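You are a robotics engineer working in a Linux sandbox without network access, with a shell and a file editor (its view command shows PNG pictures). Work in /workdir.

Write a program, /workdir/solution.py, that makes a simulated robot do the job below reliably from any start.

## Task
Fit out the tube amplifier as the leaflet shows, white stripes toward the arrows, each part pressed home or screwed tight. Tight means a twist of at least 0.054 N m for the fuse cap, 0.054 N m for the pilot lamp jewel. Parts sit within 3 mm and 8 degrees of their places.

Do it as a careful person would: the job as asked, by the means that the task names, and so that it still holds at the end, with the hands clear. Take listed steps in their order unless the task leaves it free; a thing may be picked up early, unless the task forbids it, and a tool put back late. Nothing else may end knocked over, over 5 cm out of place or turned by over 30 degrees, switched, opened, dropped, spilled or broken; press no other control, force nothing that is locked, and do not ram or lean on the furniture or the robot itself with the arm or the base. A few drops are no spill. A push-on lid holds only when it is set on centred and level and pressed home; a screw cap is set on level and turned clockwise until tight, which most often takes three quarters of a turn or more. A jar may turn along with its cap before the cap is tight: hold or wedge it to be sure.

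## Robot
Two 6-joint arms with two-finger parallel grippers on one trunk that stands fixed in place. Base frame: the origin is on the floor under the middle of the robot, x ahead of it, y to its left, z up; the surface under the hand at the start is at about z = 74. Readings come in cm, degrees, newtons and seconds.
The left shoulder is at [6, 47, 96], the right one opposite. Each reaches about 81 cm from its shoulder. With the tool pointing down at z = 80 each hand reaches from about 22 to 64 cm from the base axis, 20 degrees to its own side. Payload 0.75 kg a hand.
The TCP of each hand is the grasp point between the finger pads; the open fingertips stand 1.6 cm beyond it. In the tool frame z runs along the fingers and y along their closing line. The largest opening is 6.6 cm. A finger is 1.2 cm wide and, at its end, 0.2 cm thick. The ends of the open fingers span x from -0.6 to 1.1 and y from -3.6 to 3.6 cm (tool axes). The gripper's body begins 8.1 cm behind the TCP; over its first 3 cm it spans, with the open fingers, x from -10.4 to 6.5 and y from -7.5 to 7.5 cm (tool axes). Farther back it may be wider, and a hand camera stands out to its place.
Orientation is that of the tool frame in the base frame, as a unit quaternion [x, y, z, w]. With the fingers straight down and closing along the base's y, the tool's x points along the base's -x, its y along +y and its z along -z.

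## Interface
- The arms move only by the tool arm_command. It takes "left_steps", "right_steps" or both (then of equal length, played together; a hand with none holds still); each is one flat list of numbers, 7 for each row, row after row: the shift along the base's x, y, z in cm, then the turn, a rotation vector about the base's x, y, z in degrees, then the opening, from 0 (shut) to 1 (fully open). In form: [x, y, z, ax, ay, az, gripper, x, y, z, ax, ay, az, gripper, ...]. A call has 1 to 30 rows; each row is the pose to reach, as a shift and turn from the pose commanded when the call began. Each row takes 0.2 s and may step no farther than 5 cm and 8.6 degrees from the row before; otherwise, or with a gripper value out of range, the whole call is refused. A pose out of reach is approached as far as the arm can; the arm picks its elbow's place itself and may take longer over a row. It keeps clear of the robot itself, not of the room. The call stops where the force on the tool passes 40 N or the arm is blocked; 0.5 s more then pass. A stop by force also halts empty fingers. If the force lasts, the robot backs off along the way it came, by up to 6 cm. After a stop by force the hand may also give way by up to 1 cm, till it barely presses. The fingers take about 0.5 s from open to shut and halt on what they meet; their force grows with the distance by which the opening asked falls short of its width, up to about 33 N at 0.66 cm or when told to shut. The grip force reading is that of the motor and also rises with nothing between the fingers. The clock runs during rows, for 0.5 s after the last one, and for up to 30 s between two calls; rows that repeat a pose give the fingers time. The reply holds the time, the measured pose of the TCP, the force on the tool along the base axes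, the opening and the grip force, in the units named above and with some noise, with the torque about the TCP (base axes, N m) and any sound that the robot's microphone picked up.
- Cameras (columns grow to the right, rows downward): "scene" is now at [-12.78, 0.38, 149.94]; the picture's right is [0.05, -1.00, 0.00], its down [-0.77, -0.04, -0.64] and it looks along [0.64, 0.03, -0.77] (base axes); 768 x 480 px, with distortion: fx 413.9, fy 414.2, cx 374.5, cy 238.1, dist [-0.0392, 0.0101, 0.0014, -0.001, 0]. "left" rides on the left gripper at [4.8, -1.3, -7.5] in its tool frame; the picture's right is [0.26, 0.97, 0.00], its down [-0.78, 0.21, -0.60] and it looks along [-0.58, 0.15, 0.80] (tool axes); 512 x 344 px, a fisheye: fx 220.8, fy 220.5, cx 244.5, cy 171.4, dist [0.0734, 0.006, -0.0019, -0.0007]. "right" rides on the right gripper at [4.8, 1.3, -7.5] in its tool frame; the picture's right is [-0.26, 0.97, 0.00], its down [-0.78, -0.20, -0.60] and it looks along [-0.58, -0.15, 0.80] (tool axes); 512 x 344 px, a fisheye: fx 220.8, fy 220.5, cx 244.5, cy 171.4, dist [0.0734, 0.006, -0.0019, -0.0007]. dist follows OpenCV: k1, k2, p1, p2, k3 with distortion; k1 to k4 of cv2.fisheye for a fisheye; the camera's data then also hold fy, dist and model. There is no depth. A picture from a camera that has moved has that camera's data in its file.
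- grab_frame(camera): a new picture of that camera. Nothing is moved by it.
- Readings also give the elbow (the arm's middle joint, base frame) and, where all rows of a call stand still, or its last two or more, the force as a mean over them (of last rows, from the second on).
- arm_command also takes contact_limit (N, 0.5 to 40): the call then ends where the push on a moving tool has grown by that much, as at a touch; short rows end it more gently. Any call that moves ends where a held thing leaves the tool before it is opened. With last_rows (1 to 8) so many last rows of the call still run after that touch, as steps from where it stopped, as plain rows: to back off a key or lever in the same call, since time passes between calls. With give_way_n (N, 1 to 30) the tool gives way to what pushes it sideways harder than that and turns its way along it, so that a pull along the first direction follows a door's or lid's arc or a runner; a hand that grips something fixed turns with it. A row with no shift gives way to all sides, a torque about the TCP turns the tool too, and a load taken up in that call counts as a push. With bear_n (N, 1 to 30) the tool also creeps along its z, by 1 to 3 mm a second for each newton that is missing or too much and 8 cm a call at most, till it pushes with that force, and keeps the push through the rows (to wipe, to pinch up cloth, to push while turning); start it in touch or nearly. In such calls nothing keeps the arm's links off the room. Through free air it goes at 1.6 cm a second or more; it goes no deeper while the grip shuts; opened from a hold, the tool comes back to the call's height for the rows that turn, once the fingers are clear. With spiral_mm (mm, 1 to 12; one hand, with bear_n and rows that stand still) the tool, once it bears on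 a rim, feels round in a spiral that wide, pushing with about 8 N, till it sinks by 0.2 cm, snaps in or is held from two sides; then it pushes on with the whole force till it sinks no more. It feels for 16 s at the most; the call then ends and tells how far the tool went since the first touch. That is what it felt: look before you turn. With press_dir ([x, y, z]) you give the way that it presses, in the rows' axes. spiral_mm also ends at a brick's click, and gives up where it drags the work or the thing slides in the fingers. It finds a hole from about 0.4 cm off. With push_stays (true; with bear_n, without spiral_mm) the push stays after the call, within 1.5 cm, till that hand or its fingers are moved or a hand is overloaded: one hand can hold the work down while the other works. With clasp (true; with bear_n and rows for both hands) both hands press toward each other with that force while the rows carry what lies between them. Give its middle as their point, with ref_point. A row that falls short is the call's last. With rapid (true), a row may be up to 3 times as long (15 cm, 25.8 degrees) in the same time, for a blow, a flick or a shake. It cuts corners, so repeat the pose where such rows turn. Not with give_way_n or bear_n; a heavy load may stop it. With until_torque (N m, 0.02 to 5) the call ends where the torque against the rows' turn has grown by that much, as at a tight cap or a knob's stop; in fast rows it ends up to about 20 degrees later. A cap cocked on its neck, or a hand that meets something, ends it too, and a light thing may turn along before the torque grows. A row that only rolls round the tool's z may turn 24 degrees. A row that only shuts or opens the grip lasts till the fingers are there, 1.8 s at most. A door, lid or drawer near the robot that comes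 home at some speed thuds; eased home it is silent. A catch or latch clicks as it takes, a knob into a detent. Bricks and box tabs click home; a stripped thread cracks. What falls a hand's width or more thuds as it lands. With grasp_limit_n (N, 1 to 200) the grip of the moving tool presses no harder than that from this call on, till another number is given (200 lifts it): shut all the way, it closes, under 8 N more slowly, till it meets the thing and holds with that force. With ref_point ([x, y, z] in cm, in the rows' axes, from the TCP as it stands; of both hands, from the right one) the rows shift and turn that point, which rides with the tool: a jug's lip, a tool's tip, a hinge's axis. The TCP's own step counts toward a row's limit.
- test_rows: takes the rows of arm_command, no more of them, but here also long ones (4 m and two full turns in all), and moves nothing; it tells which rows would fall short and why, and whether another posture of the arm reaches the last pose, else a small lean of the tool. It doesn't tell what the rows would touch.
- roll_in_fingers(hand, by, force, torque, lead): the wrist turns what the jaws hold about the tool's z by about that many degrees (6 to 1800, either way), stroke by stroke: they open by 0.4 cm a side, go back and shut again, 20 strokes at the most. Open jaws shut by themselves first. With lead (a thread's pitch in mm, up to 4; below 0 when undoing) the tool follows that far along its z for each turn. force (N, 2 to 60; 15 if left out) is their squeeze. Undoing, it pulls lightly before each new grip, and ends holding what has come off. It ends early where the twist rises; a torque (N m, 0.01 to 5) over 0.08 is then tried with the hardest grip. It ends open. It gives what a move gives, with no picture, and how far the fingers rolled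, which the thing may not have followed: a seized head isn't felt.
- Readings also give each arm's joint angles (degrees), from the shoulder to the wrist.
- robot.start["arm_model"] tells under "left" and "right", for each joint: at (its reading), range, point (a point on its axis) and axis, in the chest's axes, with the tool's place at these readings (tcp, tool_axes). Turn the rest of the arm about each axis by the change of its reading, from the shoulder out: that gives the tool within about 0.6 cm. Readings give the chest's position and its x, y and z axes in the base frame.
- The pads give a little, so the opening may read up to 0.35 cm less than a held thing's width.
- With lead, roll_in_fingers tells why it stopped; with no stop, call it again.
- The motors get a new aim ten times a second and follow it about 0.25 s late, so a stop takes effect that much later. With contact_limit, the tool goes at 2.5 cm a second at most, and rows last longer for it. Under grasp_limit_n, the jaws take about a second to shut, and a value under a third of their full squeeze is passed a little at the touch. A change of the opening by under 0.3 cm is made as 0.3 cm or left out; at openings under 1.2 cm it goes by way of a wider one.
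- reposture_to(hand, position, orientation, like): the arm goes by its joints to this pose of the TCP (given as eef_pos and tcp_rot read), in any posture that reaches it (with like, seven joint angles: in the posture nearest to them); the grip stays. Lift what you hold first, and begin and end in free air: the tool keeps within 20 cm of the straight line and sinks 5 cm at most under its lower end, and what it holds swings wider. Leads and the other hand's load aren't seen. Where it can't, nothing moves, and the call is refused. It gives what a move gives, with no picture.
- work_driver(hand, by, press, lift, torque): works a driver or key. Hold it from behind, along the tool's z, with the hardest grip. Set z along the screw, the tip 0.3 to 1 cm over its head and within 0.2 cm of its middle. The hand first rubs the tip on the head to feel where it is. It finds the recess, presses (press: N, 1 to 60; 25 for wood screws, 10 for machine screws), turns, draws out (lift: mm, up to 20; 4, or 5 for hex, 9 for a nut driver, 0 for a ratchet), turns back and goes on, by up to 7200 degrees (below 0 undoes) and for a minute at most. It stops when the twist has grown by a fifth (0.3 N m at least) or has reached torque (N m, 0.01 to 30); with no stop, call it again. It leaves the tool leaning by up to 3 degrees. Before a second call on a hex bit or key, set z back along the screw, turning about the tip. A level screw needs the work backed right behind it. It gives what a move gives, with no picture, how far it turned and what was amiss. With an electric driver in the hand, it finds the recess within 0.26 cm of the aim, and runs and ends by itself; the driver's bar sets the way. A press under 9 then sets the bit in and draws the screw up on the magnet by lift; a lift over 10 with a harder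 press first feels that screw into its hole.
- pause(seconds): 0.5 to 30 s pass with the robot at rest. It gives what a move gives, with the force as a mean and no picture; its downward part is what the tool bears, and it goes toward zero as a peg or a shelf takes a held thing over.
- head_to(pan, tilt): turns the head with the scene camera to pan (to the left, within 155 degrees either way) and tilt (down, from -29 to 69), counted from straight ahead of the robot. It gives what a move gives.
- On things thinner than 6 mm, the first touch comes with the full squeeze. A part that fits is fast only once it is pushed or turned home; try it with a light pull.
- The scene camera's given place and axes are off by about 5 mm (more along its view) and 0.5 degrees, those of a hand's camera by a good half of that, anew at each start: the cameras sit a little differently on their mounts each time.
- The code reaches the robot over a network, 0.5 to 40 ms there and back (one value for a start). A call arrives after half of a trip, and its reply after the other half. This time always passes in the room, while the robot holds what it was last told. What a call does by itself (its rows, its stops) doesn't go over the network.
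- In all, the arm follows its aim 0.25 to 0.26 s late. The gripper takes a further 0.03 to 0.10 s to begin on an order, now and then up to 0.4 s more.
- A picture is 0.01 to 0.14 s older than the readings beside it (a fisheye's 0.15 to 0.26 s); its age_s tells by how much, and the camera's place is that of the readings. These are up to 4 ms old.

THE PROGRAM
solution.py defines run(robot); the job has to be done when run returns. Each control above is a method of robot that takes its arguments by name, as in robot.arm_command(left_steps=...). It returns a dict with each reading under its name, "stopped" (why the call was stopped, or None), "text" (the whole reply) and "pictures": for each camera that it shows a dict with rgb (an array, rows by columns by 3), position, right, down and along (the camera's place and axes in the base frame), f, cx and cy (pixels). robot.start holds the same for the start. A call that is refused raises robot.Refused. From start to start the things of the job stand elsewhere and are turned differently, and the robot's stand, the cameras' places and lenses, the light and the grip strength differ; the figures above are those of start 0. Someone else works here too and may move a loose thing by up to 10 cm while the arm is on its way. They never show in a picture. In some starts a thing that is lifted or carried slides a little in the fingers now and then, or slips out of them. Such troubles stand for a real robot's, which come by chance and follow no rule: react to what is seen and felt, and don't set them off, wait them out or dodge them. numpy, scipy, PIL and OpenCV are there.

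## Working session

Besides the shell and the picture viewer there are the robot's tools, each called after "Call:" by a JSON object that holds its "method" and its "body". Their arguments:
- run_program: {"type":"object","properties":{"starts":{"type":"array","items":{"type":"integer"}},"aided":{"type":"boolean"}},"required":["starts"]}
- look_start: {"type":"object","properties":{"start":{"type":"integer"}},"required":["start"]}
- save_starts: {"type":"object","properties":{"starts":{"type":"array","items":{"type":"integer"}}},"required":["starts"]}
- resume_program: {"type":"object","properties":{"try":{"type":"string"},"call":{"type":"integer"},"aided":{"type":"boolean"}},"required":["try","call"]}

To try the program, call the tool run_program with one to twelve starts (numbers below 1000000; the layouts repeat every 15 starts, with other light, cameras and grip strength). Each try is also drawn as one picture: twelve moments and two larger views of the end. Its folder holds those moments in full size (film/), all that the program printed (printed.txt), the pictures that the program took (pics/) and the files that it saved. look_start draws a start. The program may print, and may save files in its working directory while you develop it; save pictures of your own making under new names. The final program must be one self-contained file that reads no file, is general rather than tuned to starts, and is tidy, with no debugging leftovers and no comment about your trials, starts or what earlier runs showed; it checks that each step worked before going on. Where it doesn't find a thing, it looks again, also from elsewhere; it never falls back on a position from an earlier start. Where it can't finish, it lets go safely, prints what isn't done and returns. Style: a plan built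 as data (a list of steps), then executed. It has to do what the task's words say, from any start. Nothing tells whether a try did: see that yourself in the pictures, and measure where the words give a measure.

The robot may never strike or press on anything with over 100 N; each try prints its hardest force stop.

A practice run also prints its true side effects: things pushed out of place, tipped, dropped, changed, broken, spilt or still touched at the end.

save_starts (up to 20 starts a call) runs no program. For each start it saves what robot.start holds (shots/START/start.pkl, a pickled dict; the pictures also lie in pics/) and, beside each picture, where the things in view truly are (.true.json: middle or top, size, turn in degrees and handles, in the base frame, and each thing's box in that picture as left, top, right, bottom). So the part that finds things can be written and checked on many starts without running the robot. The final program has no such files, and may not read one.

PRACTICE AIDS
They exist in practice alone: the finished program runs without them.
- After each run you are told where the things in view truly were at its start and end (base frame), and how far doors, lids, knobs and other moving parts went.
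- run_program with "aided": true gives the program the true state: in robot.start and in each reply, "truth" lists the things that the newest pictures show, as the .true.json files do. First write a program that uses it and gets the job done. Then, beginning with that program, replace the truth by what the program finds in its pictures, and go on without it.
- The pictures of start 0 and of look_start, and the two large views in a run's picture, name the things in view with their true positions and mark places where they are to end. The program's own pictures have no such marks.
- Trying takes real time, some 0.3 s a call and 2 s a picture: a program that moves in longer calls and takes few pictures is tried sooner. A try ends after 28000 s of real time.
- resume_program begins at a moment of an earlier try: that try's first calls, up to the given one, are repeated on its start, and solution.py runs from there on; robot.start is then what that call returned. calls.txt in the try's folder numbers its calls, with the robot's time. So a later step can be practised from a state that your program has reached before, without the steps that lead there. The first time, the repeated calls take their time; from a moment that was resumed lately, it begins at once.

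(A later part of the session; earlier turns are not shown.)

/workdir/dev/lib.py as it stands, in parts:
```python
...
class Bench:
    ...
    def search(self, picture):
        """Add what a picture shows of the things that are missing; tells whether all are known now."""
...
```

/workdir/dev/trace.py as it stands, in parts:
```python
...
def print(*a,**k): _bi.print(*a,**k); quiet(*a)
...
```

View /workdir/v/z1.png

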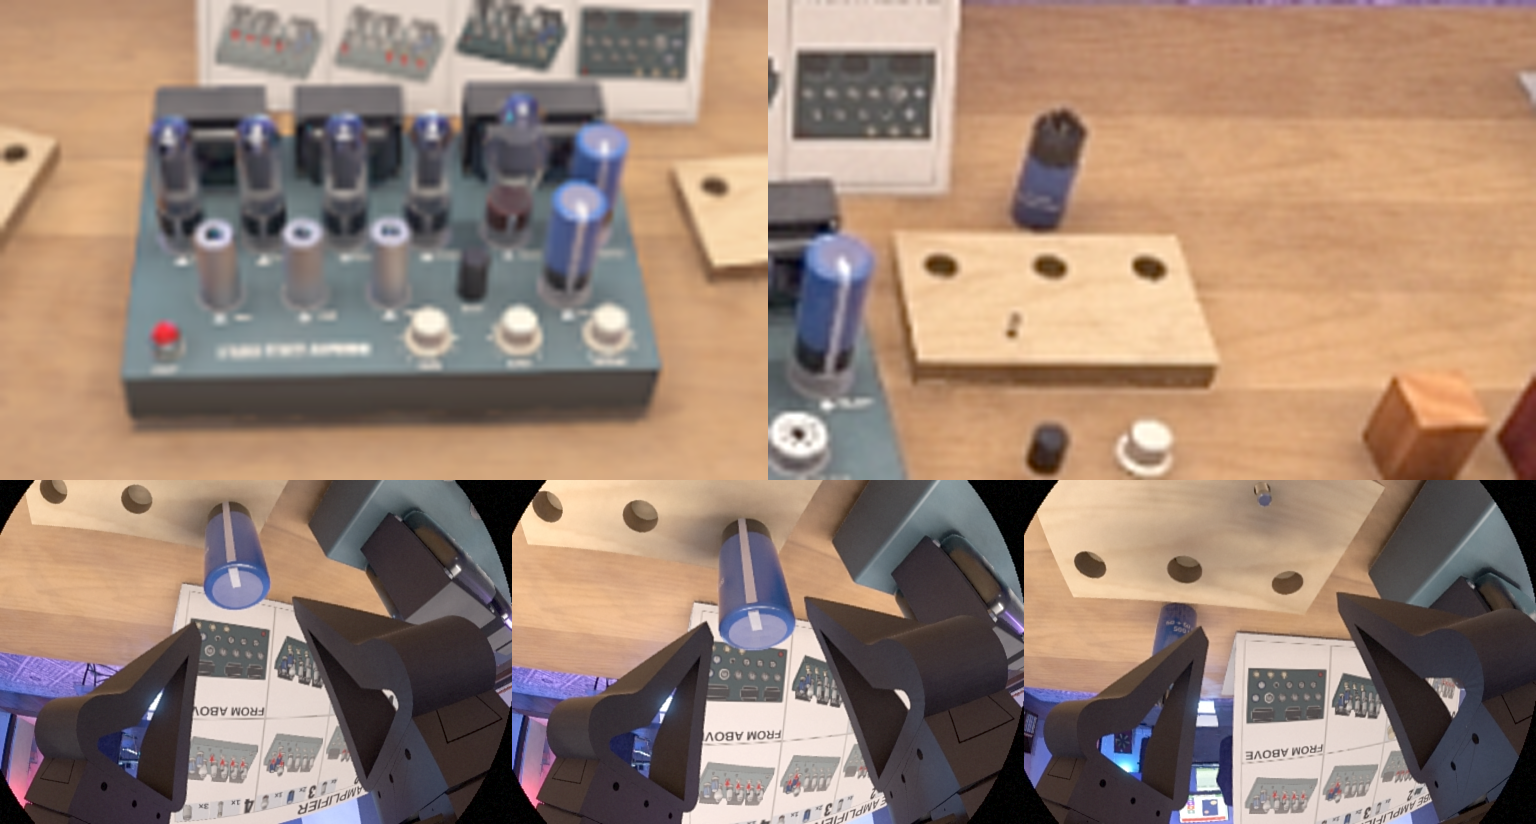

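```bash
cd /workdir && cat dev/probe.py; cat dev/t55.py; cat > dev/probe3.py <<'E'
import cv2, numpy as np
def show(tag, r):
    print(tag, r['right_eef_pos'], r['right_tcp_rot'], 'open', r['right_opening'], r['right_finger_force'], r['text'][:0], r['stopped'])
    for t in r.get('truth') or []:
        if 'capac' in t['name']: print('   ', t['centre'], 'yaw', t['yaw'], 'tilt', t['tilt'], t['foot_top_z'])
def run(robot):
    show('start', robot.start)
    print(robot.start['text'][-600:])
    for i in range(3):
        r = robot.grab_frame(camera='right'); r = {**robot.start, **r}; show('look', r)
        r = robot.grab_frame(camera='scene'); r = {**robot.start, **r}; show('scene', r)
        show('pause', robot.pause(seconds=0.7))
E
cp dev/probe3.py solution.py
```

```text
import numpy as np
def run(robot):
    T=robot.grab_frame(camera="scene")["truth"]
    c=[t for t in T if "chassis" in t["name"]][0]; a=np.radians(c["yaw"]); R=np.array([[np.cos(a),np.sin(a)],[-np.sin(a),np.cos(a)]])
    for t in T:
        if "preamp" in t["name"] or "glass fuse" in t["name"]:
            print(t["name"],(R@(np.array(t["centre"][:2])-c["centre"][:2])).round(2),t["foot_top_z"],"yaw",t["yaw"]-c["yaw"],"tilt",t["tilt"])
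import sys,glob,os,itertools
for d in sorted(glob.glob('/workdir/runs/'+sys.argv[1]+'_*')):
    calls=[int(l.split()[0]) for l in open(d+'/calls.txt') if 'grab_frame' in l]
    pics=sorted((int(os.path.basename(f).split('_')[0]),os.path.basename(f).split('_')[1][0]) for f in glob.glob(d+'/pics/*.png'))
    pics=[p for p in pics if p[0]>0]; assert len(pics)==len(calls)
    seq=[(c,s) for c,(n,s) in zip(calls,pics) if s!='s']
    print(os.path.basename(d),[(k,g[0][0],len(g)) for k,g in ((k,list(g)) for k,g in itertools.groupby(seq,key=lambda e:e[1]))][2:])
```

Call:
{"method": "resume_program", "body": {"try": "059_start156", "call": 299, "aided": true}}

```text
start 156: the program ran to its end; ended at 477 s after 9 calls; force stops 0; side effects: none; picture: runs/060_start156/film.png
truly, at the start (base frame, cm): amplifier chassis middle [49.9, -1.2, 80.1], turned -86.0 degrees; power tube middle [59.1, 40.5, 80.2], turned -47.0 degrees; power tube middle [61.5, 34.6, 80.2], turned -102.0 degrees; power tube middle [64.0, 28.7, 80.2], turned -67.0 degrees; power tube middle [53.5, 38.2, 80.2], turned -12.0 degrees; rectifier tube middle [63.8, -31.8, 81.0], turned -116.0 degrees; plug-in capacitor middle [63.9, -25.0, 79.2], turned -61.0 degrees; plug-in capacitor middle [63.7, -38.0, 79.2], turned -141.0 degrees; preamp tube middle [56.0, 32.3, 78.3], turned -87.0 degrees; tube shield middle [36.1, 21.7, 77.1], turned -81.0 degrees; control knob middle [42.3, -24.6, 75.0], turned -105.0 degrees; preamp tube middle [58.5, 26.4, 78.3], turned -27.0 degrees; tube shield middle [40.0, 27.7, 77.1], turned -119.0 degrees; control knob middle [50.3, -34.9, 75.0], turned -113.0 degrees; preamp tube middle [53.3, 24.3, 78.3], turned -57.0 degrees; tube shield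 middle [29.7, 22.7, 77.1], turned -55.0 degrees
truly, at the end (base frame, cm): amplifier chassis middle [49.9, -1.2, 80.1], turned -86.0 degrees; glass fuse middle [58.1, -28.3, 76.0], turned -91.0 degrees; power tube middle [50.1, 7.5, 85.3], turned -87.0 degrees; power tube middle [50.9, -4.0, 85.3], turned -86.0 degrees; power tube middle [50.5, 1.7, 85.3], turned -86.0 degrees; power tube middle [49.7, 13.3, 85.3], turned -86.0 degrees; rectifier tube middle [51.3, -9.8, 86.0], turned -86.0 degrees; plug-in capacitor middle [70.8, -32.7, 78.4], turned 153.0 degrees; plug-in capacitor middle [51.7, -15.6, 84.4], turned -88.0 degrees; preamp tube middle [56.0, 32.3, 78.3], turned -87.0 degrees; tube shield middle [36.1, 21.7, 77.1], turned -81.0 degrees; control knob middle [42.3, -24.6, 75.0], turned -105.0 degrees; preamp tube middle [58.5, 26.4, 78.3], turned -27.0 degrees; tube shield middle [40.0, 27.7, 77.1], turned -119.0 degrees; control knob middle [50.3, -34.9, 75.0], turned -113.0 degrees; preamp tube middle [53.3, 24.3, 78.3], turned -57.0 degrees
 0.0 25.6  stopped in row 6 (right hand): the held thing left the tool; the commanded pose is now the measured one
    [70.4, -34.0, 78.7] yaw 153.0 tilt 163 [73.8, 83.5]
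    [51.7, -15.6, 84.4] yaw -88.0 tilt 0 [79.9, 88.8]
, 123.42]
right_eef_pos: [64.04, -25.47, 97.5]
right_tcp_rot: [-0.273, 0.94, 0.09, 0.181]
right_wrist_force: [14.6, 4.6, 6.0]
right_moment: [-0.05, 0.33, 0.09]
right_opening: 0.0
right_finger_force: 25.6
right_joint angles: [17.2, 42.6, 0.0, 43.9, 10.3, 72.4, -16.6]
right_elbow: [29.57, -39.72, 114.04]
right joints allow a turn about the tool's z of: [190.0, -150.0]
chest position: [0.0, -0.01, 95.99]
chest axes: [[1.0, 0.0, 0.0], [0.0, 1.0, 0.0], [0.0, 0.0, 1.0]]
head pan, tilt: [0.0, 48.1]
stopped in row 6 (right hand): the held thing left the tool; the commanded pose is now the measured one
look [64.04, -25.47, 97.5] [-0.273, 0.94, 0.09, 0.181] open 0.0 25.6  None
    [70.4, -33.9, 78.7] yaw 153.0 tilt 164 [73.8, 83.5]
    [51.7, -15.6, 84.4] yaw -88.0 tilt 0 [79.9, 88.8]
scene [64.04, -25.47, 97.5] [-0.273, 0.94, 0.09, 0.181] open 0.0 25.6  None
    [70.5, -33.8, 78.7] yaw 153.0 tilt 166 [73.8, 83.5]
    [51.7, -15.6, 84.4] yaw -88.0 tilt 0 [79.9, 88.8]
pause [64.05, -25.49, 97.42] [-0.273, 0.94, 0.09, 0.181] open 0.0 26.1  None
    [70.8, -32.7, 78.5] yaw 153.0 tilt 180 [74.0, 82.9]
    [51.7, -15.6, 84.4] yaw -88.0 tilt 0 [79.9, 88.8]
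look [64.04, -25.47, 97.5] [-0.273, 0.94, 0.09, 0.181] open 0.0 25.6  None
    [70.8, -32.7, 78.5] yaw 153.0 tilt 180 [74.0, 82.9]
    [51.7, -15.6, 84.4] yaw -88.0 tilt 0 [79.9, 88.8]
scene [64.04, -25.47, 97.5] [-0.273, 0.94, 0.09, 0.181] open 0.0 25.6  None
    [70.8, -32.7, 78.5] yaw 153.0 tilt 180 [74.0, 82.9]
    [51.7, -15.6, 84.4] yaw -88.0 tilt 0 [79.9, 88.8]
pause [64.04, -25.5, 97.39] [-0.273, 0.94, 0.09, 0.181] open 0.0 26.0  None
    [70.8, -32.7, 78.4] yaw 153.0 tilt 180 [74.0, 82.9]
    [51.7, -15.6, 84.4] yaw -88.0 tilt 0 [79.9, 88.8]
look [64.04, -25.47, 97.5] [-0.273, 0.94, 0.09, 0.181] open 0.0 25.6  None
    [70.8, -32.7, 78.4] yaw 153.0 tilt 180 [74.0, 82.9]
    [51.7, -15.6, 84.4] yaw -88.0 tilt 0 [79.9, 88.8]
scene [64.04, -25.47, 97.5] [-0.273, 0.94, 0.09, 0.181] open 0.0 25.6  None
    [70.8, -32.7, 78.4] yaw 153.0 tilt 180 [74.0, 82.9]
    [51.7, -15.6, 84.4] yaw -88.0 tilt 0 [79.9, 88.8]
pause [64.02, -25.47, 97.35] [-0.273, 0.941, 0.09, 0.181] open 0.0 25.3  None
    [70.8, -32.7, 78.4] yaw 153.0 tilt 180 [74.0, 82.9]
    [51.7, -15.6, 84.4] yaw -88.0 tilt 0 [79.9, 88.8]
```

```bash
cd /workdir && cp dev/solution_059.py solution.py && grep -l "left the tool" runs/*/printed.txt runs/*/trace.txt 2>/dev/null; ls -d runs/0[3-5]*_start* | wc -l; for f in $(grep -l "left the tool" runs/*/trace.txt 2>/dev/null); do echo == $f; grep -B5 -A4 "left the tool" $f | cut -c1-200 | head -24; done
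```

```text
runs/023_start49/printed.txt
runs/024_start53/printed.txt
runs/026_start53/printed.txt
runs/034_start82/printed.txt
runs/037_start88/printed.txt
runs/043_start147/printed.txt
runs/059_start156/printed.txt
runs/059_start160/printed.txt
runs/060_start156/printed.txt
runs/023_start49/trace.txt
runs/024_start53/trace.txt
runs/026_start53/trace.txt
runs/034_start81/trace.txt
runs/034_start82/trace.txt
runs/037_start88/trace.txt
135
== runs/023_start49/trace.txt
[660] roll 1 8 -19.5 pad [-0.19 -0.05  1.12] M [0.09, 0.03, 0.01] F [-4.8  4.9  7.9] open 1.94 gf 33.2 
[663]    see [-15.09  -8.8    0.04] yaw 89.1 tilt [1.  0.3] 0.21
[668] roll 2 0 -19.6 pad [0.01 0.29 0.96] M [0.1, 0.18, 0.1] F [ 8.5 -6.4 -2.8] open 2.35 gf 33.3 
[669] roll 2 1 -18.6 pad [0.3  0.44 0.95] M [0.17, 0.27, 0.33] F [ 14.1 -11.5  -1.6] open 2.35 gf 32.8 
[670] roll 2 2 -19.3 pad [0.79 0.42 0.95] M [0.22, 0.2, 0.11] F [ 15.9 -12.1  -3.5] open 2.30 gf 33.4 
   [671] stopped in row 5 (left hand): the held thing left the tool; the commanded pose is now the measured one
[671] roll 2 3 -18.8 pad [1.94 0.7  1.07] M [0.02, -0.03, -0.03] F [-0.8 -0.5  0.7] open 0.00 gf 22.7 stopped in row 5 (left hand): the held thing left the tool; the commanded pose is now the measured
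[672] roll 2 4 -19.7 pad [ 2.14 -0.07  1.28] M [0.04, 0.02, 0.01] F [-9.4  9.4 -0.2] open 0.00 gf 23.1 
[673] roll 2 5 -19.7 pad [ 2.   -0.96  1.5 ] M [0.05, -0.09, 0.0] F [-10.2   9.4   1. ] open 0.00 gf 22.1 
[674] roll 2 6 -20.2 pad [ 1.44 -1.8   2.03] M [-0.14, -0.34, 0.0] F [-13.2  10.3   0.2] open 0.00 gf 22.8 
[675] roll 2 7 -19.8 pad [ 0.84 -2.38  2.52] M [0.09, -0.06, 0.01] F [-7.8  6.7  1.3] open 0.00 gf 23.0 
== runs/024_start53/trace.txt
[201]    see [-15.    -9.01   0.45] yaw 87.1 tilt [-0.  -0.1] 0.56 False
[205] roll 6 0 -52.9 pad [0.18 0.09 1.11] M [-0.33, -0.36, 0.17] F [-6.1  7.4  0. ] open 2.03 gf 9.4 
[206] roll 6 1 -54.1 pad [ 0.05 -0.06  1.11] M [0.0, 0.08, 0.25] F [ 4.2 -5.6 -1. ] open 2.10 gf 11.1 
[207] roll 6 2 -54.0 pad [-0.05  0.27  1.1 ] M [0.36, 0.35, 0.26] F [ 6.6 -6.2  5.3] open 2.13 gf 9.6 
[211]    see [-15.03  -9.02   0.42] yaw 87.1 tilt [-0.1 -0.1] 0.62 False
   [215] stopped in row 5 (left hand): the held thing left the tool; the commanded pose is now the measured one
[215] roll 7 0 -24.3 pad [0.08 0.11 1.09] M [0.23, 0.26, 0.0] F [ 4.2 -3.7  0.8] open 2.13 gf 9.5 stopped in row 5 (left hand): the held thing left the tool; the commanded pose is now the measured one
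[216] roll 7 1 -82.7 pad [-0.03 -0.02  1.45] M [-0.28, -0.31, 0.13] F [-7.2  8.2 -7.1] open 2.13 gf 9.2 
[217] roll 7 2 -54.0 pad [-0.03  0.17  1.73] M [-0.27, -0.27, 0.07] F [-8.1 10.6 -5.9] open 2.13 gf 9.4 
   [218] stopped in row 2 (left hand): the held thing left the tool; the commanded pose is now the measured one
[221]    see [-15.    -9.02   0.37] yaw 87.1 tilt [-0.  -0.1] 0.50 False
[228] roll 8 0 -53.5 pad [0.06 0.01 1.62] M [0.41, 0.32, 0.14] F [-0.6 -0.5  3.7] open 2.10 gf 8.9 
[229] roll 8 1 -53.7 pad [ 0.27 -0.16  1.44] M [-0.27, -0.06, 0.14] F [ 2.8 -4.2 -4.6] open 2.13 gf 10.2 
[230] roll 8 2 -54.9 pad [ 0.02 -0.37  1.41] M [-0.03, -0.06, 0.08] F [ 4.7 -6.6 -4.1] open 2.13 gf 10.7 
== runs/026_start53/trace.txt
[65] jewel 20 0.00: -67.2 twist 0.071 sd 0.015 pad [-0.24 -0.05  1.68] M [-0.27, -0.24, 0.04] F [-10.8   9.3  -1.6] open 2.10 gf 19.3 
[68]    see [-15.01  -9.01   0.45] yaw 87.1 tilt [-0.  -0.1] 0.59 False
   [74] stopped in row 3 (left hand): the torque grew by the amount asked; the commanded pose is now the measured one
[82] jewel 20 0.08: -11.6 twist -0.010 sd 0.033 pad [0.03 0.12 1.39] M [0.07, 0.14, 0.01] F [ 2.8 -1.7  0. ] open 2.06 gf 18.1 
[85]    see [-14.99  -9.04   0.49] yaw 87.1 tilt [ 0.1 -0.2] 0.51 False
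   [92] stopped in row 14 (left hand): the held thing left the tool; the commanded pose is now the measured one
[100] jewel 26 0.00: -69.2 twist -0.002 sd 0.018 pad [-1.03 -0.99  2.03] M [0.08, 0.09, -0.01] F [ 2.4 -2.7  0.9] open 0.00 gf 0.0 
[103]    see [-15.01  -9.01   0.44] yaw 87.1 tilt [-0. -0.] 0.75 True
   [109] stopped in row 4 (left hand): the torque grew by the amount asked; the commanded pose is now the measured one
[117] jewel 200 0.12: -15.4 twist 0.041 sd 0.034 pad [-0.04 -0.01  1.16] M [0.01, 0.02, 0.11] F [ 0.8 -2.7 -0.3] open 2.06 gf 33.2 
[120]    see [-14.99  -9.02   0.5 ] yaw 87.1 tilt [ 0.1 -0.1] 0.50 False
[133] jewel 200 0.00: -67.2 twist 0.083 sd 0.032 pad [-1.   -0.17  1.12] M [-0.15, -0.35, 0.04] F [-16.1   8.9   0.5] open 1.75 gf 32.8 
[136]    see [-15.01  -9.01   0.46] yaw 87.1 tilt [-0.1 -0.1] 0.65 False
   [143] stops so far: 1, the hardest at 40 N | stopped (left hand): the force on the tool passed its limit at 40 N (the readings are from after the stop); the commanded pose is now the measured one
[150] jewel 200 0.00: -68.2 twist -0.057 sd 0.034 pad [-1.3  -0.17  1.59] M [-0.17, -0.18, -0.09] F [-4.3  3.1  3.1] open 1.15 gf 32.8 
   [151] stops so far: 1, the hardest at 40 N | stopped in row 2 (left hand): the held thing left the tool; the commanded pose is now the measured one
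[153]    see [-15.02  -9.02   0.41] yaw 87.1 tilt [-0.1 -0.1] 0.59 False
[166] jewel 10 0.00: -68.0 twist 0.031 sd 0.026 pad [0.1  0.02 1.37] M [0.29, 0.29, 0.06] F [ 1.7 -1.6 -2.5] open 2.13 gf 10.8 
[169]    see [-15.03  -9.03   0.51] yaw 87.1 tilt [-0.1 -0.1] 0.61 False
[190] fuse cap 10 0.00: -49.9 twist 0.036 sd 0.017 pad [-0.21  0.18  2.71] M [0.12, -0.08, 0.09] F [ -7.3 -11.    3. ] open 1.99 gf 8.1 
== runs/034_start81/trace.txt
[1200]   stroke head -32 twist 0.001 [26, 61, 10, -22, 14, -38, -46] open 2.11 pad off [-0.11  0.08  0.02] 
[1213]   stroke head -33 twist 0.013 [60, 59, 57, 61, 17, -58, -12, -85] open 2.11 pad off [ 0.    0.01 -0.06] 
[1225]   stroke head -33 twist 0.020 [60, 110, 84, -11, -15, -40, -47] open 2.07 pad off [-0.01  0.01 -0.13] 
[1239]   stroke head -32 twist 0.023 [-7, 24, 58, 47, -35, -35, 35, 97] open 2.11 pad off [ 0.05 -0.05  0.01] 
[1251]   stroke head -32 twist 0.078 [21, 194, 97, 73, 37, 47, 77] open 2.11 pad off [-0.05  0.05 -0.2 ] 
   [1265] stopped in row 5 (left hand): the held thing left the tool; the commanded pose is now the measured one
[1266]   stroke head -32 twist 0.117 [123, 121, 83, 57, 138, 169, 62, 178] open 0.0 pad off [-1.59  0.38 -0.21] STOP
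[1281]   stroke head -32 twist 0.122 [153, 243, 118, 159, 27, 92, 57] open 2.11 pad off [-0.13  0.11 -0.2 ] 
[1285]  END fit 0.88 [-0.01  0.01  0.09] tilt 0.3 marks None 
[1285] ===== knob (2.5, -8.8)
== runs/034_start82/trace.txt
[224]  locate 1 True 0.74 [ 61.71 -41.77] TRUE d [ 0.25 -0.49  0.  ] yaw -45 tilt 0
[226]  locate 1 True 0.61 [ 61.74 -41.76] TRUE d [ 0.26 -0.52  0.  ] yaw -45 tilt 0
[226]  locate 2 True 0.66 [ 61.72 -41.77] TRUE d [ 0.25 -0.5   0.  ] yaw -45 tilt 0
[228]  lower h -0.18 off [-0.07 -0.1 ] rot [-0.1  0.2 -0.3] F [-3.6, -0.7, 4.2]
[231]  took opening 3.36 of 3.42 pad off [ 0.07 -0.08  0.04]
   [233] stopped in row 4 (right hand): the held thing left the tool; the commanded pose is now the measured one
fit: the right arm was stopped: stopped in row 4 (right hand): the held thing left the tool; the commanded pose is now the measured one
[239] survey 19 [49.17 -0.85] [('shield', [38.8, 26.4]), ('shield', [37.8, 21.6]), ('shield', [45.8, 34.5]), ('knob', [39.9, -25.2]), ('knob', [32.2, -20.0]), ('knob', [47.5, -22.6]), ('fuse c', [48.4
[239] ===== capacitor (14.5, 1.0)
[241] choose right [ 60.75 -28.8   74.8 ] cost 0.1 h 7.4 lean 18 head 72 turn -36 sure 14.6 views 2 
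[243]  locate 1 True 0.78 [ 60.8  -28.77] TRUE d [ 0.24 -0.5   0.  ] yaw 35 tilt 0
== runs/037_start88/trace.txt
[88]  locate 1 True 0.79 [ 64.28 -39.75] TRUE d [ 0.06 -0.16  0.  ] yaw -67 tilt 0
[90]  locate 1 True 0.77 [ 64.25 -39.75] TRUE d [ 0.06 -0.13  0.  ] yaw -67 tilt 0
[90]  locate 2 True 0.74 [ 64.26 -39.74] TRUE d [ 0.07 -0.14  0.  ] yaw -67 tilt 0
[93]  lower h -0.09 off [-0.06  0.01] rot [-0.2  0.4 -0.2] F [4.8, 0.2, 5.6]
[94]  took opening 3.38 of 3.42 pad off [-0.08  0.01 -0.13]
   [96] stopped in row 6 (right hand): the held thing left the tool; the commanded pose is now the measured one
fit: the right arm was stopped: stopped in row 6 (right hand): the held thing left the tool; the commanded pose is now the measured one
[102] survey 19 [52.11 -1.72] [('shield', [30.8, 24.5]), ('shield', [36.1, 21.0]), ('shield', [39.0, 27.5]), ('knob', [43.2, -34.3]), ('knob', [50.4, -36.4]), ('knob', [34.5, -13.9]), ('fuse c', [43.3
[102] ===== capacitor (12.2, -4.4)
[106] choose right [ 64.54 -39.65  74.8 ] cost 3.2 h 5.8 lean -6 head -90 turn 64 sure 14.6 views 2 
[109]  locate 1 True 0.75 [ 64.41 -39.71] TRUE d [ 0.01 -0.09  0.  ] yaw -63 tilt 0
```

```bash
cd /workdir && cat src/50_bench.py && sed -n 110,347p src/25_parts.py
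```

```text
# ---------------------------------------------------------------- what stands where

GROUND = (np.array([18.0, -60.0]), (62, 120), 0.3)  # the corner, size and step of the grid that is searched
FIXTURES = ([(place, 1.7) for place in OCTALS] + [(place, 1.3) for place in NOVALS] + [(place, 0.3) for place in SHAFTS]
            + [(FUSE_HOLDER, 0.65), ((*FUSE_HOLDER[:2], 1.0), 1.1), (LAMP, 0.62)])
TRANSFORMERS = ((0, 8.4, 0), (17.5, 3.0), PLATE_Z + 6.7)


@dataclass(eq=False)
class Part:
    """A part. odds holds the log-odds of its stripe lying at each degree round it, counted from its frame's -y."""
    kind: Kind
    frame: np.ndarray
    rack: int = None  # the number of the rack that it comes from
    fitted: bool = False
    odds: np.ndarray = field(default_factory=lambda: np.zeros(360))
    viewed: list = field(default_factory=list)  # the headings along which its stripe has been looked for

    @property
    def place(self):
        return self.frame[:3, 3]

    @property
    def certainty(self):
        """By what log-odds the stripe faces -y rather than any other way."""
        return self.odds[0] - self.odds[12:-12].max()

    def posts(self):
        heights = np.linspace(self.kind.height - 0.05, 0, 16)
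        radii = np.maximum.accumulate(self.kind.radius_at(heights - heights[-2] / 2))
        return [(*apply(self.frame, [0, 0, z])[:2], radius, self.place[2] + z)
                for z, radius, above in zip(heights, radii, np.r_[-1, radii]) if radius > above + 0.02]

    def sight_stripe(self, frame, picture, others, held=False):
        """Weigh what a picture shows of the stripe; tells the turn that the part's frame has to follow.

        A held part may have turned in the fingers, and its pictures are too alike to be added up.
        """
        odds = maximum_filter1d(stripe_signs(self.kind, frame, picture, others) @ STRIPE_WEIGHTS, 5, mode="wrap")
        odds = gaussian_filter(np.maximum(odds, -3), 1.5, mode="wrap")
        if held:
            odds += np.max([np.roll(self.odds, turn) - min(0.5 * (turn / self.kind.spin) ** 2, 8.5)
                            for turn in range(-40, 41)], axis=0)
        else:
            odds = self.odds = self.odds + odds
        near = np.argmax(odds + 0.01 * gaussian_filter(odds, 25, mode="wrap")) + np.arange(-9, 10)
        best = round(np.average(near, weights=np.exp(odds[near % 360] / 3)))
        self.odds = np.roll(self.odds, -best)
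        return pose(turn=rot_z(rad(best)))

    def worth_of_view(self, heading):
        """How much a look along a heading promises to tell about the stripe."""
        aside = wrap(yaw_of(self.frame) + rad(np.arange(90, 450)) - heading)
        chance = np.exp((self.odds - self.odds.max()) / 3) @ np.exp(-(aside / rad(35)) ** 2)
        novelty = np.prod(1 - np.exp(-(wrap(np.array(self.viewed) - heading) / rad(14)) ** 2))
        return chance * novelty * (1 - 0.1 * abs(heading))

    def doubt_stripe(self):
        self.odds, self.viewed = 0.1 * self.odds, []


class Bench:
    """What is known of the chassis, the racks and the parts."""

    def __init__(self):
        self.chassis, self.racks, self.parts, self.bounds = None, {}, [], None
        self.unplaced = set(range(len(RACKS)))  # the racks that have to be looked for
        self.decoys = []  # the kinds and places of parts that a close look did not bear out

    def others(self, part):
        return [other for other in self.parts if other is not part]

    def waiting(self, kind):
        return [part for part in self.parts if part.kind is kind and not part.fitted]

    def room(self, without=None, arm=None):
        posts = [(*apply(self.chassis, place)[:2], radius, PLATE_Z + place[2]) for place, radius in FIXTURES]
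        posts += [post for part in self.others(without) for post in part.posts()]
        blocks = [(self.chassis, CHASSIS_HALF, PLATE_Z - FLOOR_SLACK),
                  (self.chassis @ pose(TRANSFORMERS[0]), *TRANSFORMERS[1:])]
        blocks += [(frame, half, RACK_Z - FLOOR_SLACK) for frame, half in self.racks.values()]
        return Room(posts, blocks, self.bounds, arm)

    def taken(self, places):
        """Which level places lie under the chassis or a rack."""
        racks = [rack for number, rack in self.racks.items() if number not in self.unplaced]
        return np.any([np.all(abs((places - frame[:2, 3]) @ frame[:2, :2]) < half, axis=-1)
                       for frame, half in [(self.chassis, CHASSIS_HALF), *racks]], axis=0)

    def doubt(self, part):
        """Note that a part is not where it was thought to be."""
        self.decoys.append((part.kind, part.place))
        if part.rack is not None:
            self.unplaced.add(part.rack)

    def find_rack(self, picture, number):
        """Find a rack by the pattern of the parts that are still in it, and place these."""
        (half, members), (corner, size, step) = RACKS[number], GROUND
        former = [part for part in self.parts if part.rack == number and not part.fitted]
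        if former:
            members = [(part.kind, apply(inverse(self.racks[number][0]), part.place)[:2]) for part in former]
        places = corner + step * np.indices(np.round(np.array(size) / step).astype(int)).transpose(1, 2, 0)
        maps = {kind: np.clip(probe_map(picture, kind.probe, kind.stand, *GROUND), 0, 1.1) for kind in dict(members)}
        free = ~self.taken(places)
        if former:
            free &= norm(places - self.racks[number][0][:2, 3], axis=-1) < 24
        for trial in range(-bool(former), 4):  # first where it was, if it was seen before
            frame = self.racks[number][0] if trial < 0 else best_placing(
                [(maps[kind] * free, place) for kind, place in members], corner, step, rad(np.arange(0, 360, 3)))[0]
            parts = [Part(kind, pose(apply(frame, [*place, kind.stand])), number) for kind, place in members]
            fits = []
            for part in parts:
                part.frame, fit = fit_part(part.kind, part.frame, [picture], shifts(0.3, 0.3),
                                           [other for other in parts if other is not part], RACK_Z)
                fits.append(fit / part.kind.clarity)
            if np.mean(fits) > 0.75:
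                self.racks[number] = frame, half
                self.unplaced.remove(number)
                self.parts = [part for part in self.parts if part not in former] + parts
                return
            if trial >= 0:
                free &= norm(places - frame[:2, 3], axis=-1) > 10

    def find_loose(self, picture, kind):
        """Add the parts of a kind that stand on the table and are not known yet."""
        corner, _, step = GROUND
        missing, found = LOOSE_PARTS[kind] - sum(part.kind is kind for part in self.parts), []
        for place, strength in peaks(probe_map(picture, kind.probe, kind.stand, *GROUND), corner, step, 0.25):
            known = self.taken(place) or any(norm(place - part.place[:2]) < 1.5 for part in self.parts)
            misled = sum(other is kind and norm(place - decoy[:2]) < 1.5 for other, decoy in self.decoys)
            if missing and len(found) < 8 and not known and misled < 2:
                frame, fit = fit_part(kind, pose([*place, kind.stand]), [picture], shifts(0.25, 0.25), self.parts)
                found.append((strength * fit ** 2, fit, frame))
        for _, fit, frame in sorted(found, key=lambda entry: -entry[0])[:missing]:
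            if fit > 0.85 * kind.clarity:
                self.parts.append(Part(kind, frame))

    def search(self, picture):
        """Add what a picture shows of the things that are missing; tells whether all are known now."""
        for number in sorted(self.unplaced):
            self.find_rack(picture, number)
        for kind in LOOSE_PARTS:
            self.find_loose(picture, kind)
        self.mark_bounds()
        return not self.unplaced and sum(part.rack is None for part in self.parts) == sum(LOOSE_PARTS.values())

    def mark_bounds(self):
        corners = [apply(frame, [x * half[0], y * half[1], 0]) for x in (-1, 1) for y in (-1, 1)
                   for frame, half in [(self.chassis, CHASSIS_HALF), *self.racks.values()]]
        places = np.array(corners + [part.place for part in self.parts])[:, :2]
        self.bounds = places.min(axis=0), places.max(axis=0)

    def locate(self, part, pictures, spread, least=0.36):
        """Improve the place of a standing part from close pictures; False if they don't show it there."""
        floor = RACK_Z if part.kind.stand > TABLE_Z else 0.0
        frame, fit = fit_part(part.kind, part.frame, pictures, shifts(spread, spread, 0.12), self.others(part), floor)
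        if fit < least:
            return False
        part.frame = raised(frame, part.kind.stand - frame[2, 3])
        return True

    def chassis_in(self, picture):
        """Where a hand's picture shows the chassis; where it is known to be, if too little of it is in sight."""
        fix = fix_on_chassis(picture, inverse(self.chassis) @ picture.pose, 0.12, rad(0.25), others=self.parts)
        return self.chassis if fix is None else picture.pose @ inverse(fix.camera)


                       (FUSE, (-3.1, -3.1))])]


def probe_map(picture, probe, stand, corner, size, step):
    """How well a probe stands out at each place of a level grid; rows run along x, columns along y."""
    weights, on, beside = probe
    shade = cv2.GaussianBlur(np.log(picture.rgb + 12) @ np.array(weights, np.float32), (0, 0), 0.6)
    x, y = np.meshgrid(*[corner[i] + step * np.arange(round(size[i] / step)) for i in (0, 1)], indexing="ij")
    places = np.stack([x, y, stand + 0 * x], -1)
    away = (places - picture.pose[:3, 3]) * [1, 1, 0]
    away /= norm(away, axis=-1, keepdims=True) + 1e-9
    across = np.cross(away, UP)
    pixels = [picture.project(places + a * across + b * away + c * UP) for a, b, c in on + beside]
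    values = np.array([picture.read(where, shade + 20) for where in pixels])
    scores = values[:len(on)].mean(axis=0) - np.sort(values[len(on):], axis=0)[-2]
    return np.where(picture.inside(pixels[0], 4), scores, -1).astype(np.float32)


def peaks(scores, corner, step, least, apart=2.2):
    """The places where a score map peaks over least, best first."""
    scores, found = scores.copy(), []
    while scores.max() > least and len(found) < 30:
        row, col = np.unravel_index(np.argmax(scores), scores.shape)
        found.append((corner + step * np.array([row, col]), scores[row, col]))
        cv2.circle(scores, (int(col), int(row)), round(apart / step), -9, -1)
    return found


def within(outline, points, margin=0.0):
    """Which points lie inside the body of revolution with this outline."""
    radii, heights = np.array(outline).T
    radius = np.interp(points[..., 2], heights + 1e-6 * np.arange(len(heights)), radii, left=-9, right=-9)
    return np.hypot(points[..., 0], points[..., 1]) < radius + margin


def edges_of(kind, eye, length=0.55):
    """Short pieces of a part's edges as seen from eye (in the part's frame): an array of 4 points each."""
    bearing, away = np.arctan2(eye[1], eye[0]), np.hypot(eye[0], eye[1])
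    inner = (np.arange(4) + 0.5) / 4

    def arc(radius, height, start, end):
        count = max(1, round((end - start) * max(radius, 0.53) / length))
        angle = bearing + start + (end - start) * (np.arange(count)[:, None] + inner) / count
        return list(np.stack([radius * np.cos(angle), radius * np.sin(angle), height + 0 * angle], -1))

    pieces, before = [piece for ring in kind.rings for piece in arc(*ring, 0, 2 * np.pi)], None
    for (r0, z0), (r1, z1) in zip(kind.hull, kind.hull[1:]):
        cosine = (r0 + (r1 - r0) / (z1 - z0 + 1e-6) * (eye[2] - z0)) / away
        graze = np.arccos(np.clip(cosine, -1, 1))
        if before is not None and graze > before + 0.3 and (r0, z0) not in kind.rings:
            pieces += arc(r0, z0, before, graze) + arc(r0, z0, -graze, -before)
        if abs(cosine) < 0.95 and z1 - z0 > 0.2:
            count = max(1, round((z1 - z0) / (1.5 * length)))
            share = (np.arange(count)[:, None] + inner) / count
            radius, height = r0 + share * (r1 - r0), z0 + share * (z1 - z0)
            for angle in (bearing - graze, bearing + graze):
                pieces += list(np.stack([radius * np.cos(angle), radius * np.sin(angle), height], -1))
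        before = graze
    pieces = np.array(pieces)
    ends = pieces[:, [0, 3]]
    sight = (eye - ends) / norm(eye - ends, axis=-1, keepdims=True)
    rays = ends[:, :, None] + sight[:, :, None] * (0.1 * np.arange(1, 13) ** 1.7)[:, None]
    hidden = np.any([within(solid, rays, -0.03) for solid in kind.solids or [kind.hull]], axis=(0, 2, 3))
    return pieces[~hidden & (pieces[:, 0, 2] >= kind.rings[0][1])]


FINGER_SECTIONS = [(1.6, -0.15, 0.85, 0.0, 0.2), (0.0, -0.8, 1.2, 0.1, 1.0), (-2.0, -1.6, 1.7, 0.3, 1.7),
                   (-4.0, -2.4, 2.1, 0.55, 2.4), (-5.7, -3.0, 2.5, 0.75, 2.8)]


def finger_points(opening):
    """The corners of each of the two fingers in the tool frame; a section lists z and the spans in x and y."""
    one = np.array([(x, opening / 2 + y, z) for z, x0, x1, y0, y1 in FINGER_SECTIONS
                    for x in (x0, x1) for y in (y0, y1)])
    return one, one * [1, -1, 1]


def behind_fingers(picture, points, tool, opening):
    """Which points may be hidden by the fingers of a hand."""
    pixels, hidden = picture.project(points), np.zeros(points.shape[:-1], bool)
    for finger in finger_points(opening):
        corners = apply(tool, finger)
        mask = np.zeros(picture.gray.shape, np.uint8)
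        shape = cv2.convexHull(np.clip(picture.project(corners), -2000, 2000).round().astype(np.int32))
        cv2.fillConvexPoly(mask, shape, 1)
        cv2.polylines(mask, [shape], True, 1, 3)
        columns, rows = np.clip(np.round(pixels), 0, np.array(mask.shape[::-1]) - 1).astype(int).T
        nearest = norm(corners - picture.pose[:3, 3], axis=1).min()
        hidden |= (mask[rows, columns].T > 0) & (norm(points - picture.pose[:3, 3], axis=-1) > nearest)
    return hidden


EDGE_STEP = 0.5


def edge_evidence(picture, pieces, reach, tint=None):
    """For pieces of edge: the normals in the picture, and how likely an edge is at each offset along them."""
    pixels = picture.project(pieces)
    along = pixels[:, -1] - pixels[:, 0]
    normals = along[:, ::-1] * [1, -1] / (norm(along, axis=1, keepdims=True) + 1e-9)
    offsets = EDGE_STEP * np.arange(-round(reach / EDGE_STEP) - 3, round(reach / EDGE_STEP) + 4)
    colours = picture.read(pixels[:, :, None] + normals[:, None, None] * offsets[:, None], picture.rgb).mean(axis=1)
    if tint:
        colours = colours @ np.array(tint)[:, None]
    slope = norm(colours[:, 4:] - colours[:, :-4], axis=2)
    before, here, after = slope[:, :-2], slope[:, 1:-1], slope[:, 2:]
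    peak = (here > before) & (here >= after)
    place = offsets[3:-3] + EDGE_STEP * np.where(peak, (before - after) / (2 * (before - 2 * here + after) - 1e-6), 0)
    strength = np.where(peak, here ** 2 / (here ** 2 + 14.0 ** 2), 0)
    return normals, place, strength


def fit_part(kind, guess, pictures, freedom, others=(), floor=0.0):
    """Fit a part's edges to pictures. freedom lists the steps (6 numbers each) by which the guess may be off.

    Tells the pose, and how well the edges fit (0 to 1).
    """
    if kind.hole and floor == RACK_Z:
        kind = replace(kind, rings=kind.rings + [(kind.hole, floor - kind.stand + 0.01)])
    freedom, amounts = np.array(freedom, float), np.zeros(len(freedom))
    random = np.random.default_rng(0)
    for stage in range(3):
        frame, effects, places, strengths = nudged(guess, amounts @ freedom), [], [], []
        for picture in pictures:
            local = edges_of(kind, apply(inverse(frame), picture.pose[:3, 3]))
            pieces = apply(frame, local)
            seen = (picture.inside(picture.project(pieces), 3) & (pieces[..., 2] > floor)
                    & ~hidden_by(picture, pieces, others))
            local, pieces = local[seen.all(axis=1)], pieces[seen.all(axis=1)]
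            if len(pieces) >= 4:
                middles = local.mean(axis=1)
                moves = np.array([picture.project(apply(nudged(frame, 0.01 * step), middles))
                                  - picture.project(apply(frame, middles)) for step in freedom]) / 0.01
                reach = 2.5 * norm(moves, axis=(0, 2)).max() + 2 if stage == 0 else 3
                normals, place, strength = edge_evidence(picture, pieces, min(reach, 40), kind.tint)
                effects.append(np.sum(moves * normals, axis=2).T)
                places.append(place), strengths.append(strength)
        if not effects:
            return guess, 0.0
        width = max(place.shape[1] for place in places)
        place, strength = (np.vstack([np.pad(a, ((0, 0), (0, width - a.shape[1]))) for a in arrays])
                           for arrays in (places, strengths))
        shift, change = np.vstack(effects), np.zeros(len(freedom))
        if stage == 0:
            change = best_of_many(shift, place, strength, random)
        for blur in (1.0, 0.8, 0.6, 0.6):
            misses = place - (shift @ change)[:, None]
            shares = strength * np.exp(-0.5 * (misses / blur) ** 2)
            weights = shares.sum(axis=1) / (shares.sum(axis=1) + 0.15) / 0.6 ** 2
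            pull = np.sum(shares * misses, axis=1) / (shares.sum(axis=1) + 1e-9)
            information = (shift.T * weights) @ shift + np.eye(len(freedom))
            change += np.linalg.solve(information, shift.T @ (weights * pull) - amounts - change)
        amounts += change
    return nudged(guess, amounts @ freedom), shares.max(axis=1).mean()


def best_of_many(shift, place, strength, random):
    """The sizes of the steps at which most edge pieces meet an edge, by ever finer random search."""
    offsets = np.arange(-45, 45.1, EDGE_STEP)
    trials, scatter = np.zeros((1, shift.shape[1])), np.eye(shift.shape[1]) * 1.2
    order = np.argsort(-strength, axis=1)[:, :16]
    place, strength = np.take_along_axis(place, order, 1), np.take_along_axis(strength, order, 1)
    coarse = max(1.0, 0.2 * np.median(norm(shift, axis=1)))
    for blur in np.geomspace(coarse, 0.7, 4):
        likely = np.max(strength[..., None] * np.exp(-0.5 * ((place[..., None] - offsets) / blur) ** 2), axis=1)
        trials = np.vstack([trials, trials[random.integers(len(trials), size=2500)]
                            + random.normal(size=(2500, len(scatter))) @ scatter.T])
        index = np.clip(np.round((trials @ shift.T - offsets[0]) / EDGE_STEP), 0, len(offsets) - 1).astype(int)
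        scores = likely[np.arange(len(shift)), index].sum(axis=1) - 0.4 * np.sum(trials ** 2, axis=1)
        trials = trials[np.argsort(-scores)[:40]]
        scatter = np.linalg.cholesky(np.linalg.inv(shift.T @ shift / len(shift) / (0.5 * blur) ** 2
                                                   + 6 * np.eye(len(scatter))))
    return trials[0]


def shifts(*spreads):
    """The freedom to shift along x, y and z, as far as spreads are given."""
    return [spread * axis for spread, axis in zip(spreads, np.eye(6))]


def tilts(foot, *turns):
    """The freedom to turn by these vectors about a point from which the part's foot is so far off."""
    return [np.r_[np.cross(turn, foot), turn] for turn in turns]


STRIPE_WIDTH = 0.41
STRIPE_WEIGHTS = np.array([7.4, -10.3, -2.4, 2.7, 1.3, -3.6])  # log-odds for each of the signs


def stripe_signs(kind, frame, picture, others):
    """What speaks for and against the stripe at each degree round a part, counted from -y; 0 where unseen."""
    radius, low, high = kind.stripe
    angles, heights = np.meshgrid(rad(np.arange(-90, 270)), np.r_[low - 0.4, np.linspace(low, high, 12), high + 0.35])
    points = apply(frame, np.stack([radius * np.cos(angles), radius * np.sin(angles), heights], -1))
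    pixels, eye = picture.project(points), apply(inverse(frame), picture.pose[:3, 3])
    seen = (picture.inside(pixels) & ~hidden_by(picture, points, others))[1:-1]
    sight = eye[:2] - radius * np.c_[np.cos(angles[0]), np.sin(angles[0])]
    facing = np.interp(abs(wrap(np.arctan2(sight[:, 1], sight[:, 0]) - angles[0])), rad([48, 64]), [1, 0])
    whole = np.log(picture.read(pixels, picture.rgb) + 12)
    shade, half = whole[1:-1], np.degrees(STRIPE_WIDTH / 2 / radius)

    def at(values, *shares):
        return np.array([np.roll(values, -round(share * half), axis=1) for share in shares])

    rows = at(seen, -1.3, 0, 1.3).all(axis=0)

    def mean(values):
        return np.einsum("srd...,rd->d...", values, rows / np.maximum(rows.sum(axis=0), 1)) / len(values)

    def unlike(colours, scale):
        return 1 - scale ** 2 / (np.sum((colours - paint) ** 2, axis=-1) + scale ** 2)

    across, along = (np.sum((step * gaussian_filter(shade, (0.8, half / 8, 0), order, mode="nearest")) ** 2, axis=-1)
                     for order, step in (((0, 1, 0), half), ((1, 0, 0), 5.5 * STRIPE_WIDTH / (high - low))))
    total = across + along + 0.09 ** 2
    paint = mean(at(shade, -0.55, 0, 0.55))
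    rises = [np.mean(paint - mean(at(shade, share)), axis=-1) for share in (-1.5, 1.5)]
    signs = [2 * mean(at(across / total, -1, 1)), mean(at((across + along) / total, -0.4, 0, 0.4)),
             mean(unlike(at(shade, -0.55, 0, 0.55), 0.08)),
             2 * unlike(at(whole[[0, -1]], -0.5, 0, 0.5), 0.1).mean(axis=(0, 1)),
             np.tanh(np.minimum(*rises) / 0.6), np.ones(360)]
    return np.array(signs).T * (facing * (rows.sum(axis=0) >= 5))[:, None]


def hidden_by(picture, points, others):
    """Which points may be hidden by fingers or by other parts."""
    hidden = np.zeros(points.shape[:-1], bool)
    for tool, opening in picture.hands:
        hidden |= behind_fingers(picture, points, tool, opening)
    for other in others:
        local, eye = apply(inverse(other.frame), points), apply(inverse(other.frame), picture.pose[:3, 3])
        way = eye - local
        share = -np.sum(local[..., :2] * way[..., :2], axis=-1) / np.sum(way[..., :2] ** 2, axis=-1)
        for slack in np.array([-0.7, 0, 0.7]) * other.kind.radius / np.hypot(eye[0], eye[1]):
            hidden |= within(other.kind.hull, local + np.clip(share + slack, 0, 1)[..., None] * way, 0.1)
    return hidden
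```

```bash
cd /workdir && cat > dev/t62.py <<'E'
import glob,re,collections,numpy as np
n=collections.Counter(); 
for f in sorted(glob.glob('/workdir/runs/0[3-5]*/trace.txt')):
    run=f.split('/')[-2]
    if int(run[:3])<33: continue
    kind=None; first=False; ch=''
    for l in open(f):
        m=re.match(r'\[\d+\] ===== (.*) \(',l)
        if m: kind=m.group(1)
        if ' choose ' in l: ch=re.search(r'choose (\w+).* (h \S+ lean \S+)',l).groups()
        if ' took ' in l: first=True; n[kind,ch[1].split()[1]]+=1
        if 'left the tool' in l and l.startswith('   [') and kind not in('jewel','fuse cap'): print('SLIP',run,kind,ch,l[:40].strip())
        m=re.search(r'moved \[(.*?)\]',l)
        if m and first:
            first=False; v=np.array(m.group(1).split(),float)
            if abs(v[2])>0.4 or np.hypot(*v[:2])>0.5: print(run,kind,ch,v,l[l.find('TRUE'):].strip())
print(n)
E
python3 dev/t62.py
```

```text
034_start78 rectifier ('right', 'h 10.7 lean 24') [ 0.22  0.47 -0.08] TRUE d [ 0.2  -0.33 -0.2 ] yaw -1 tilt 2
SLIP 034_start82 capacitor ('right', 'h 7.4 lean 18') [233] stopped in row 4 (right hand):
034_start85 preamp tube ('left', 'h 3.6 lean 36') [ 0.33 -0.18 -0.45] TRUE d [-0.09 -0.37  0.08] yaw -1 tilt 1
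036_start103 power tube ('left', 'h 8.3 lean 42') [ 0.09  0.01 -2.02] TRUE d [ 0.03 -0.17 -0.02] yaw 1 tilt 0
036_start95 power tube ('left', 'h 8.3 lean 18') [-0.02  0.07 -1.34] TRUE d [ 0.09 -0.14 -0.22] yaw -4 tilt 0
036_start96 preamp tube ('left', 'h 3.6 lean 18') [ 0.16  0.02 -0.5 ] TRUE d [-0.07 -0.23  0.01] yaw 0 tilt 1
SLIP 037_start88 capacitor ('right', 'h 7.4 lean 12') [96] stopped in row 6 (right hand): t
039_start112 power tube ('left', 'h 6.5 lean 24') [-0.01 -0.02 -0.64] TRUE d [ 0.06 -0.03 -0.33] yaw 2 tilt 1
057_start149 power tube ('left', 'h 8.3 lean 48') [ 0.23  0.06 -1.33] TRUE d [-0.1  -0.2  -0.11] yaw 15 tilt 1
Counter({('power tube', '8.3'): 145, ('preamp tube', '3.6'): 143, ('knob', '1.4'): 120, ('shield', '4.6'): 119, ('capacitor', '7.4'): 105, ('rectifier', '10.7'): 48, ('jewel', '0.8'): 43, ('fuse', '2.9'): 40, ('fuse cap', '1.8'): 40, ('power tube', '6.5'): 32, ('capacitor', '5.8'): 15})
```

```bash
cd /workdir && cat dev/t56.py; echo -----; cat dev/t57.py; python3 dev/t55.py 059 | cut -c1-260
```

```text
from logs import *
d='/workdir/runs/043_start147'
calls=[int(l.split()[0]) for l in open(d+'/calls.txt') if 'grab_frame' in l]
num=lambda f:int(os.path.basename(f).split('_')[0])
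pics=[f for f in sorted(glob.glob(d+'/pics/*.png'),key=num) if num(f)>0]
sel=[(c,f) for c,f in zip(calls,pics) if 380<c<484]
print([(c,os.path.basename(f)) for c,f in sel])
sel=sel[-9:]
mont([canvas(NS(rgb=cv2.imread(f)[...,::-1].astype(float)),1,0.75) for c,f in sel],3,'/workdir/v/a.png',labels=[f'{c} {os.path.basename(f)}' for c,f in sel])
-----
from logs import *
d='/workdir/runs/043_start147/pics/'
ims=[];lab=[]
for n,(u,v) in (('481',(250,120)),('488',(248,135)),('490',(248,135)),('504',(257,90)),('506',(243,100)),('509',(252,125)),('517',(248,135)),('519',(248,135)),('529',(258,85)),):
    im=canvas(NS(rgb=cv2.imread(d+n+'_left.png')[...,::-1].astype(float)),5,0.75)
    ims.append(im[5*(v-50):5*(v+50),5*(u-32):5*(u+32)]); lab.append(n)
mont(ims,5,'/workdir/v/a.png',labels=lab)
059_start153 [('l', 44, 28), ('r', 169, 31), ('l', 340, 26), ('r', 443, 5), ('l', 607, 21), ('r', 868, 15)]
059_start154 [('l', 44, 28), ('r', 183, 30), ('l', 331, 26), ('r', 445, 7), ('l', 635, 20), ('r', 922, 15)]
059_start155 [('l', 44, 46), ('r', 215, 32), ('l', 377, 29), ('r', 491, 9), ('l', 687, 23), ('r', 954, 15)]
059_start156 [('l', 44, 33), ('r', 190, 59)]
059_start157 [('l', 44, 32), ('r', 187, 33), ('l', 334, 28), ('r', 440, 6), ('l', 627, 20), ('r', 865, 15)]
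059_start158 [('l', 45, 29), ('r', 195, 34), ('l', 353, 26), ('r', 457, 5), ('l', 644, 23), ('r', 908, 15)]
059_start159 [('l', 44, 29), ('r', 195, 33), ('l', 361, 26), ('r', 478, 20), ('l', 820, 28), ('r', 1130, 15)]
059_start160 [('l', 44, 36), ('r', 204, 35), ('l', 361, 25), ('r', 484, 6), ('l', 709, 23), ('r', 1028, 21)]
059_start161 [('l', 44, 29), ('r', 187, 32), ('l', 340, 25), ('r', 453, 6), ('l', 635, 31), ('r', 963, 16)]
059_start162 [('l', 44, 30), ('r', 182, 36), ('l', 366, 24), ('r', 469, 5), ('l', 640, 33), ('r', 978, 15)]
059_start163 [('l', 44, 31), ('r', 188, 32), ('l', 343, 23), ('r', 450, 12), ('l', 658, 20), ('r', 902, 15)]
059_start164 [('l', 44, 35), ('r', 233, 35), ('l', 429, 26), ('r', 544, 5), ('l', 733, 20), ('r', 1006, 15)]
```

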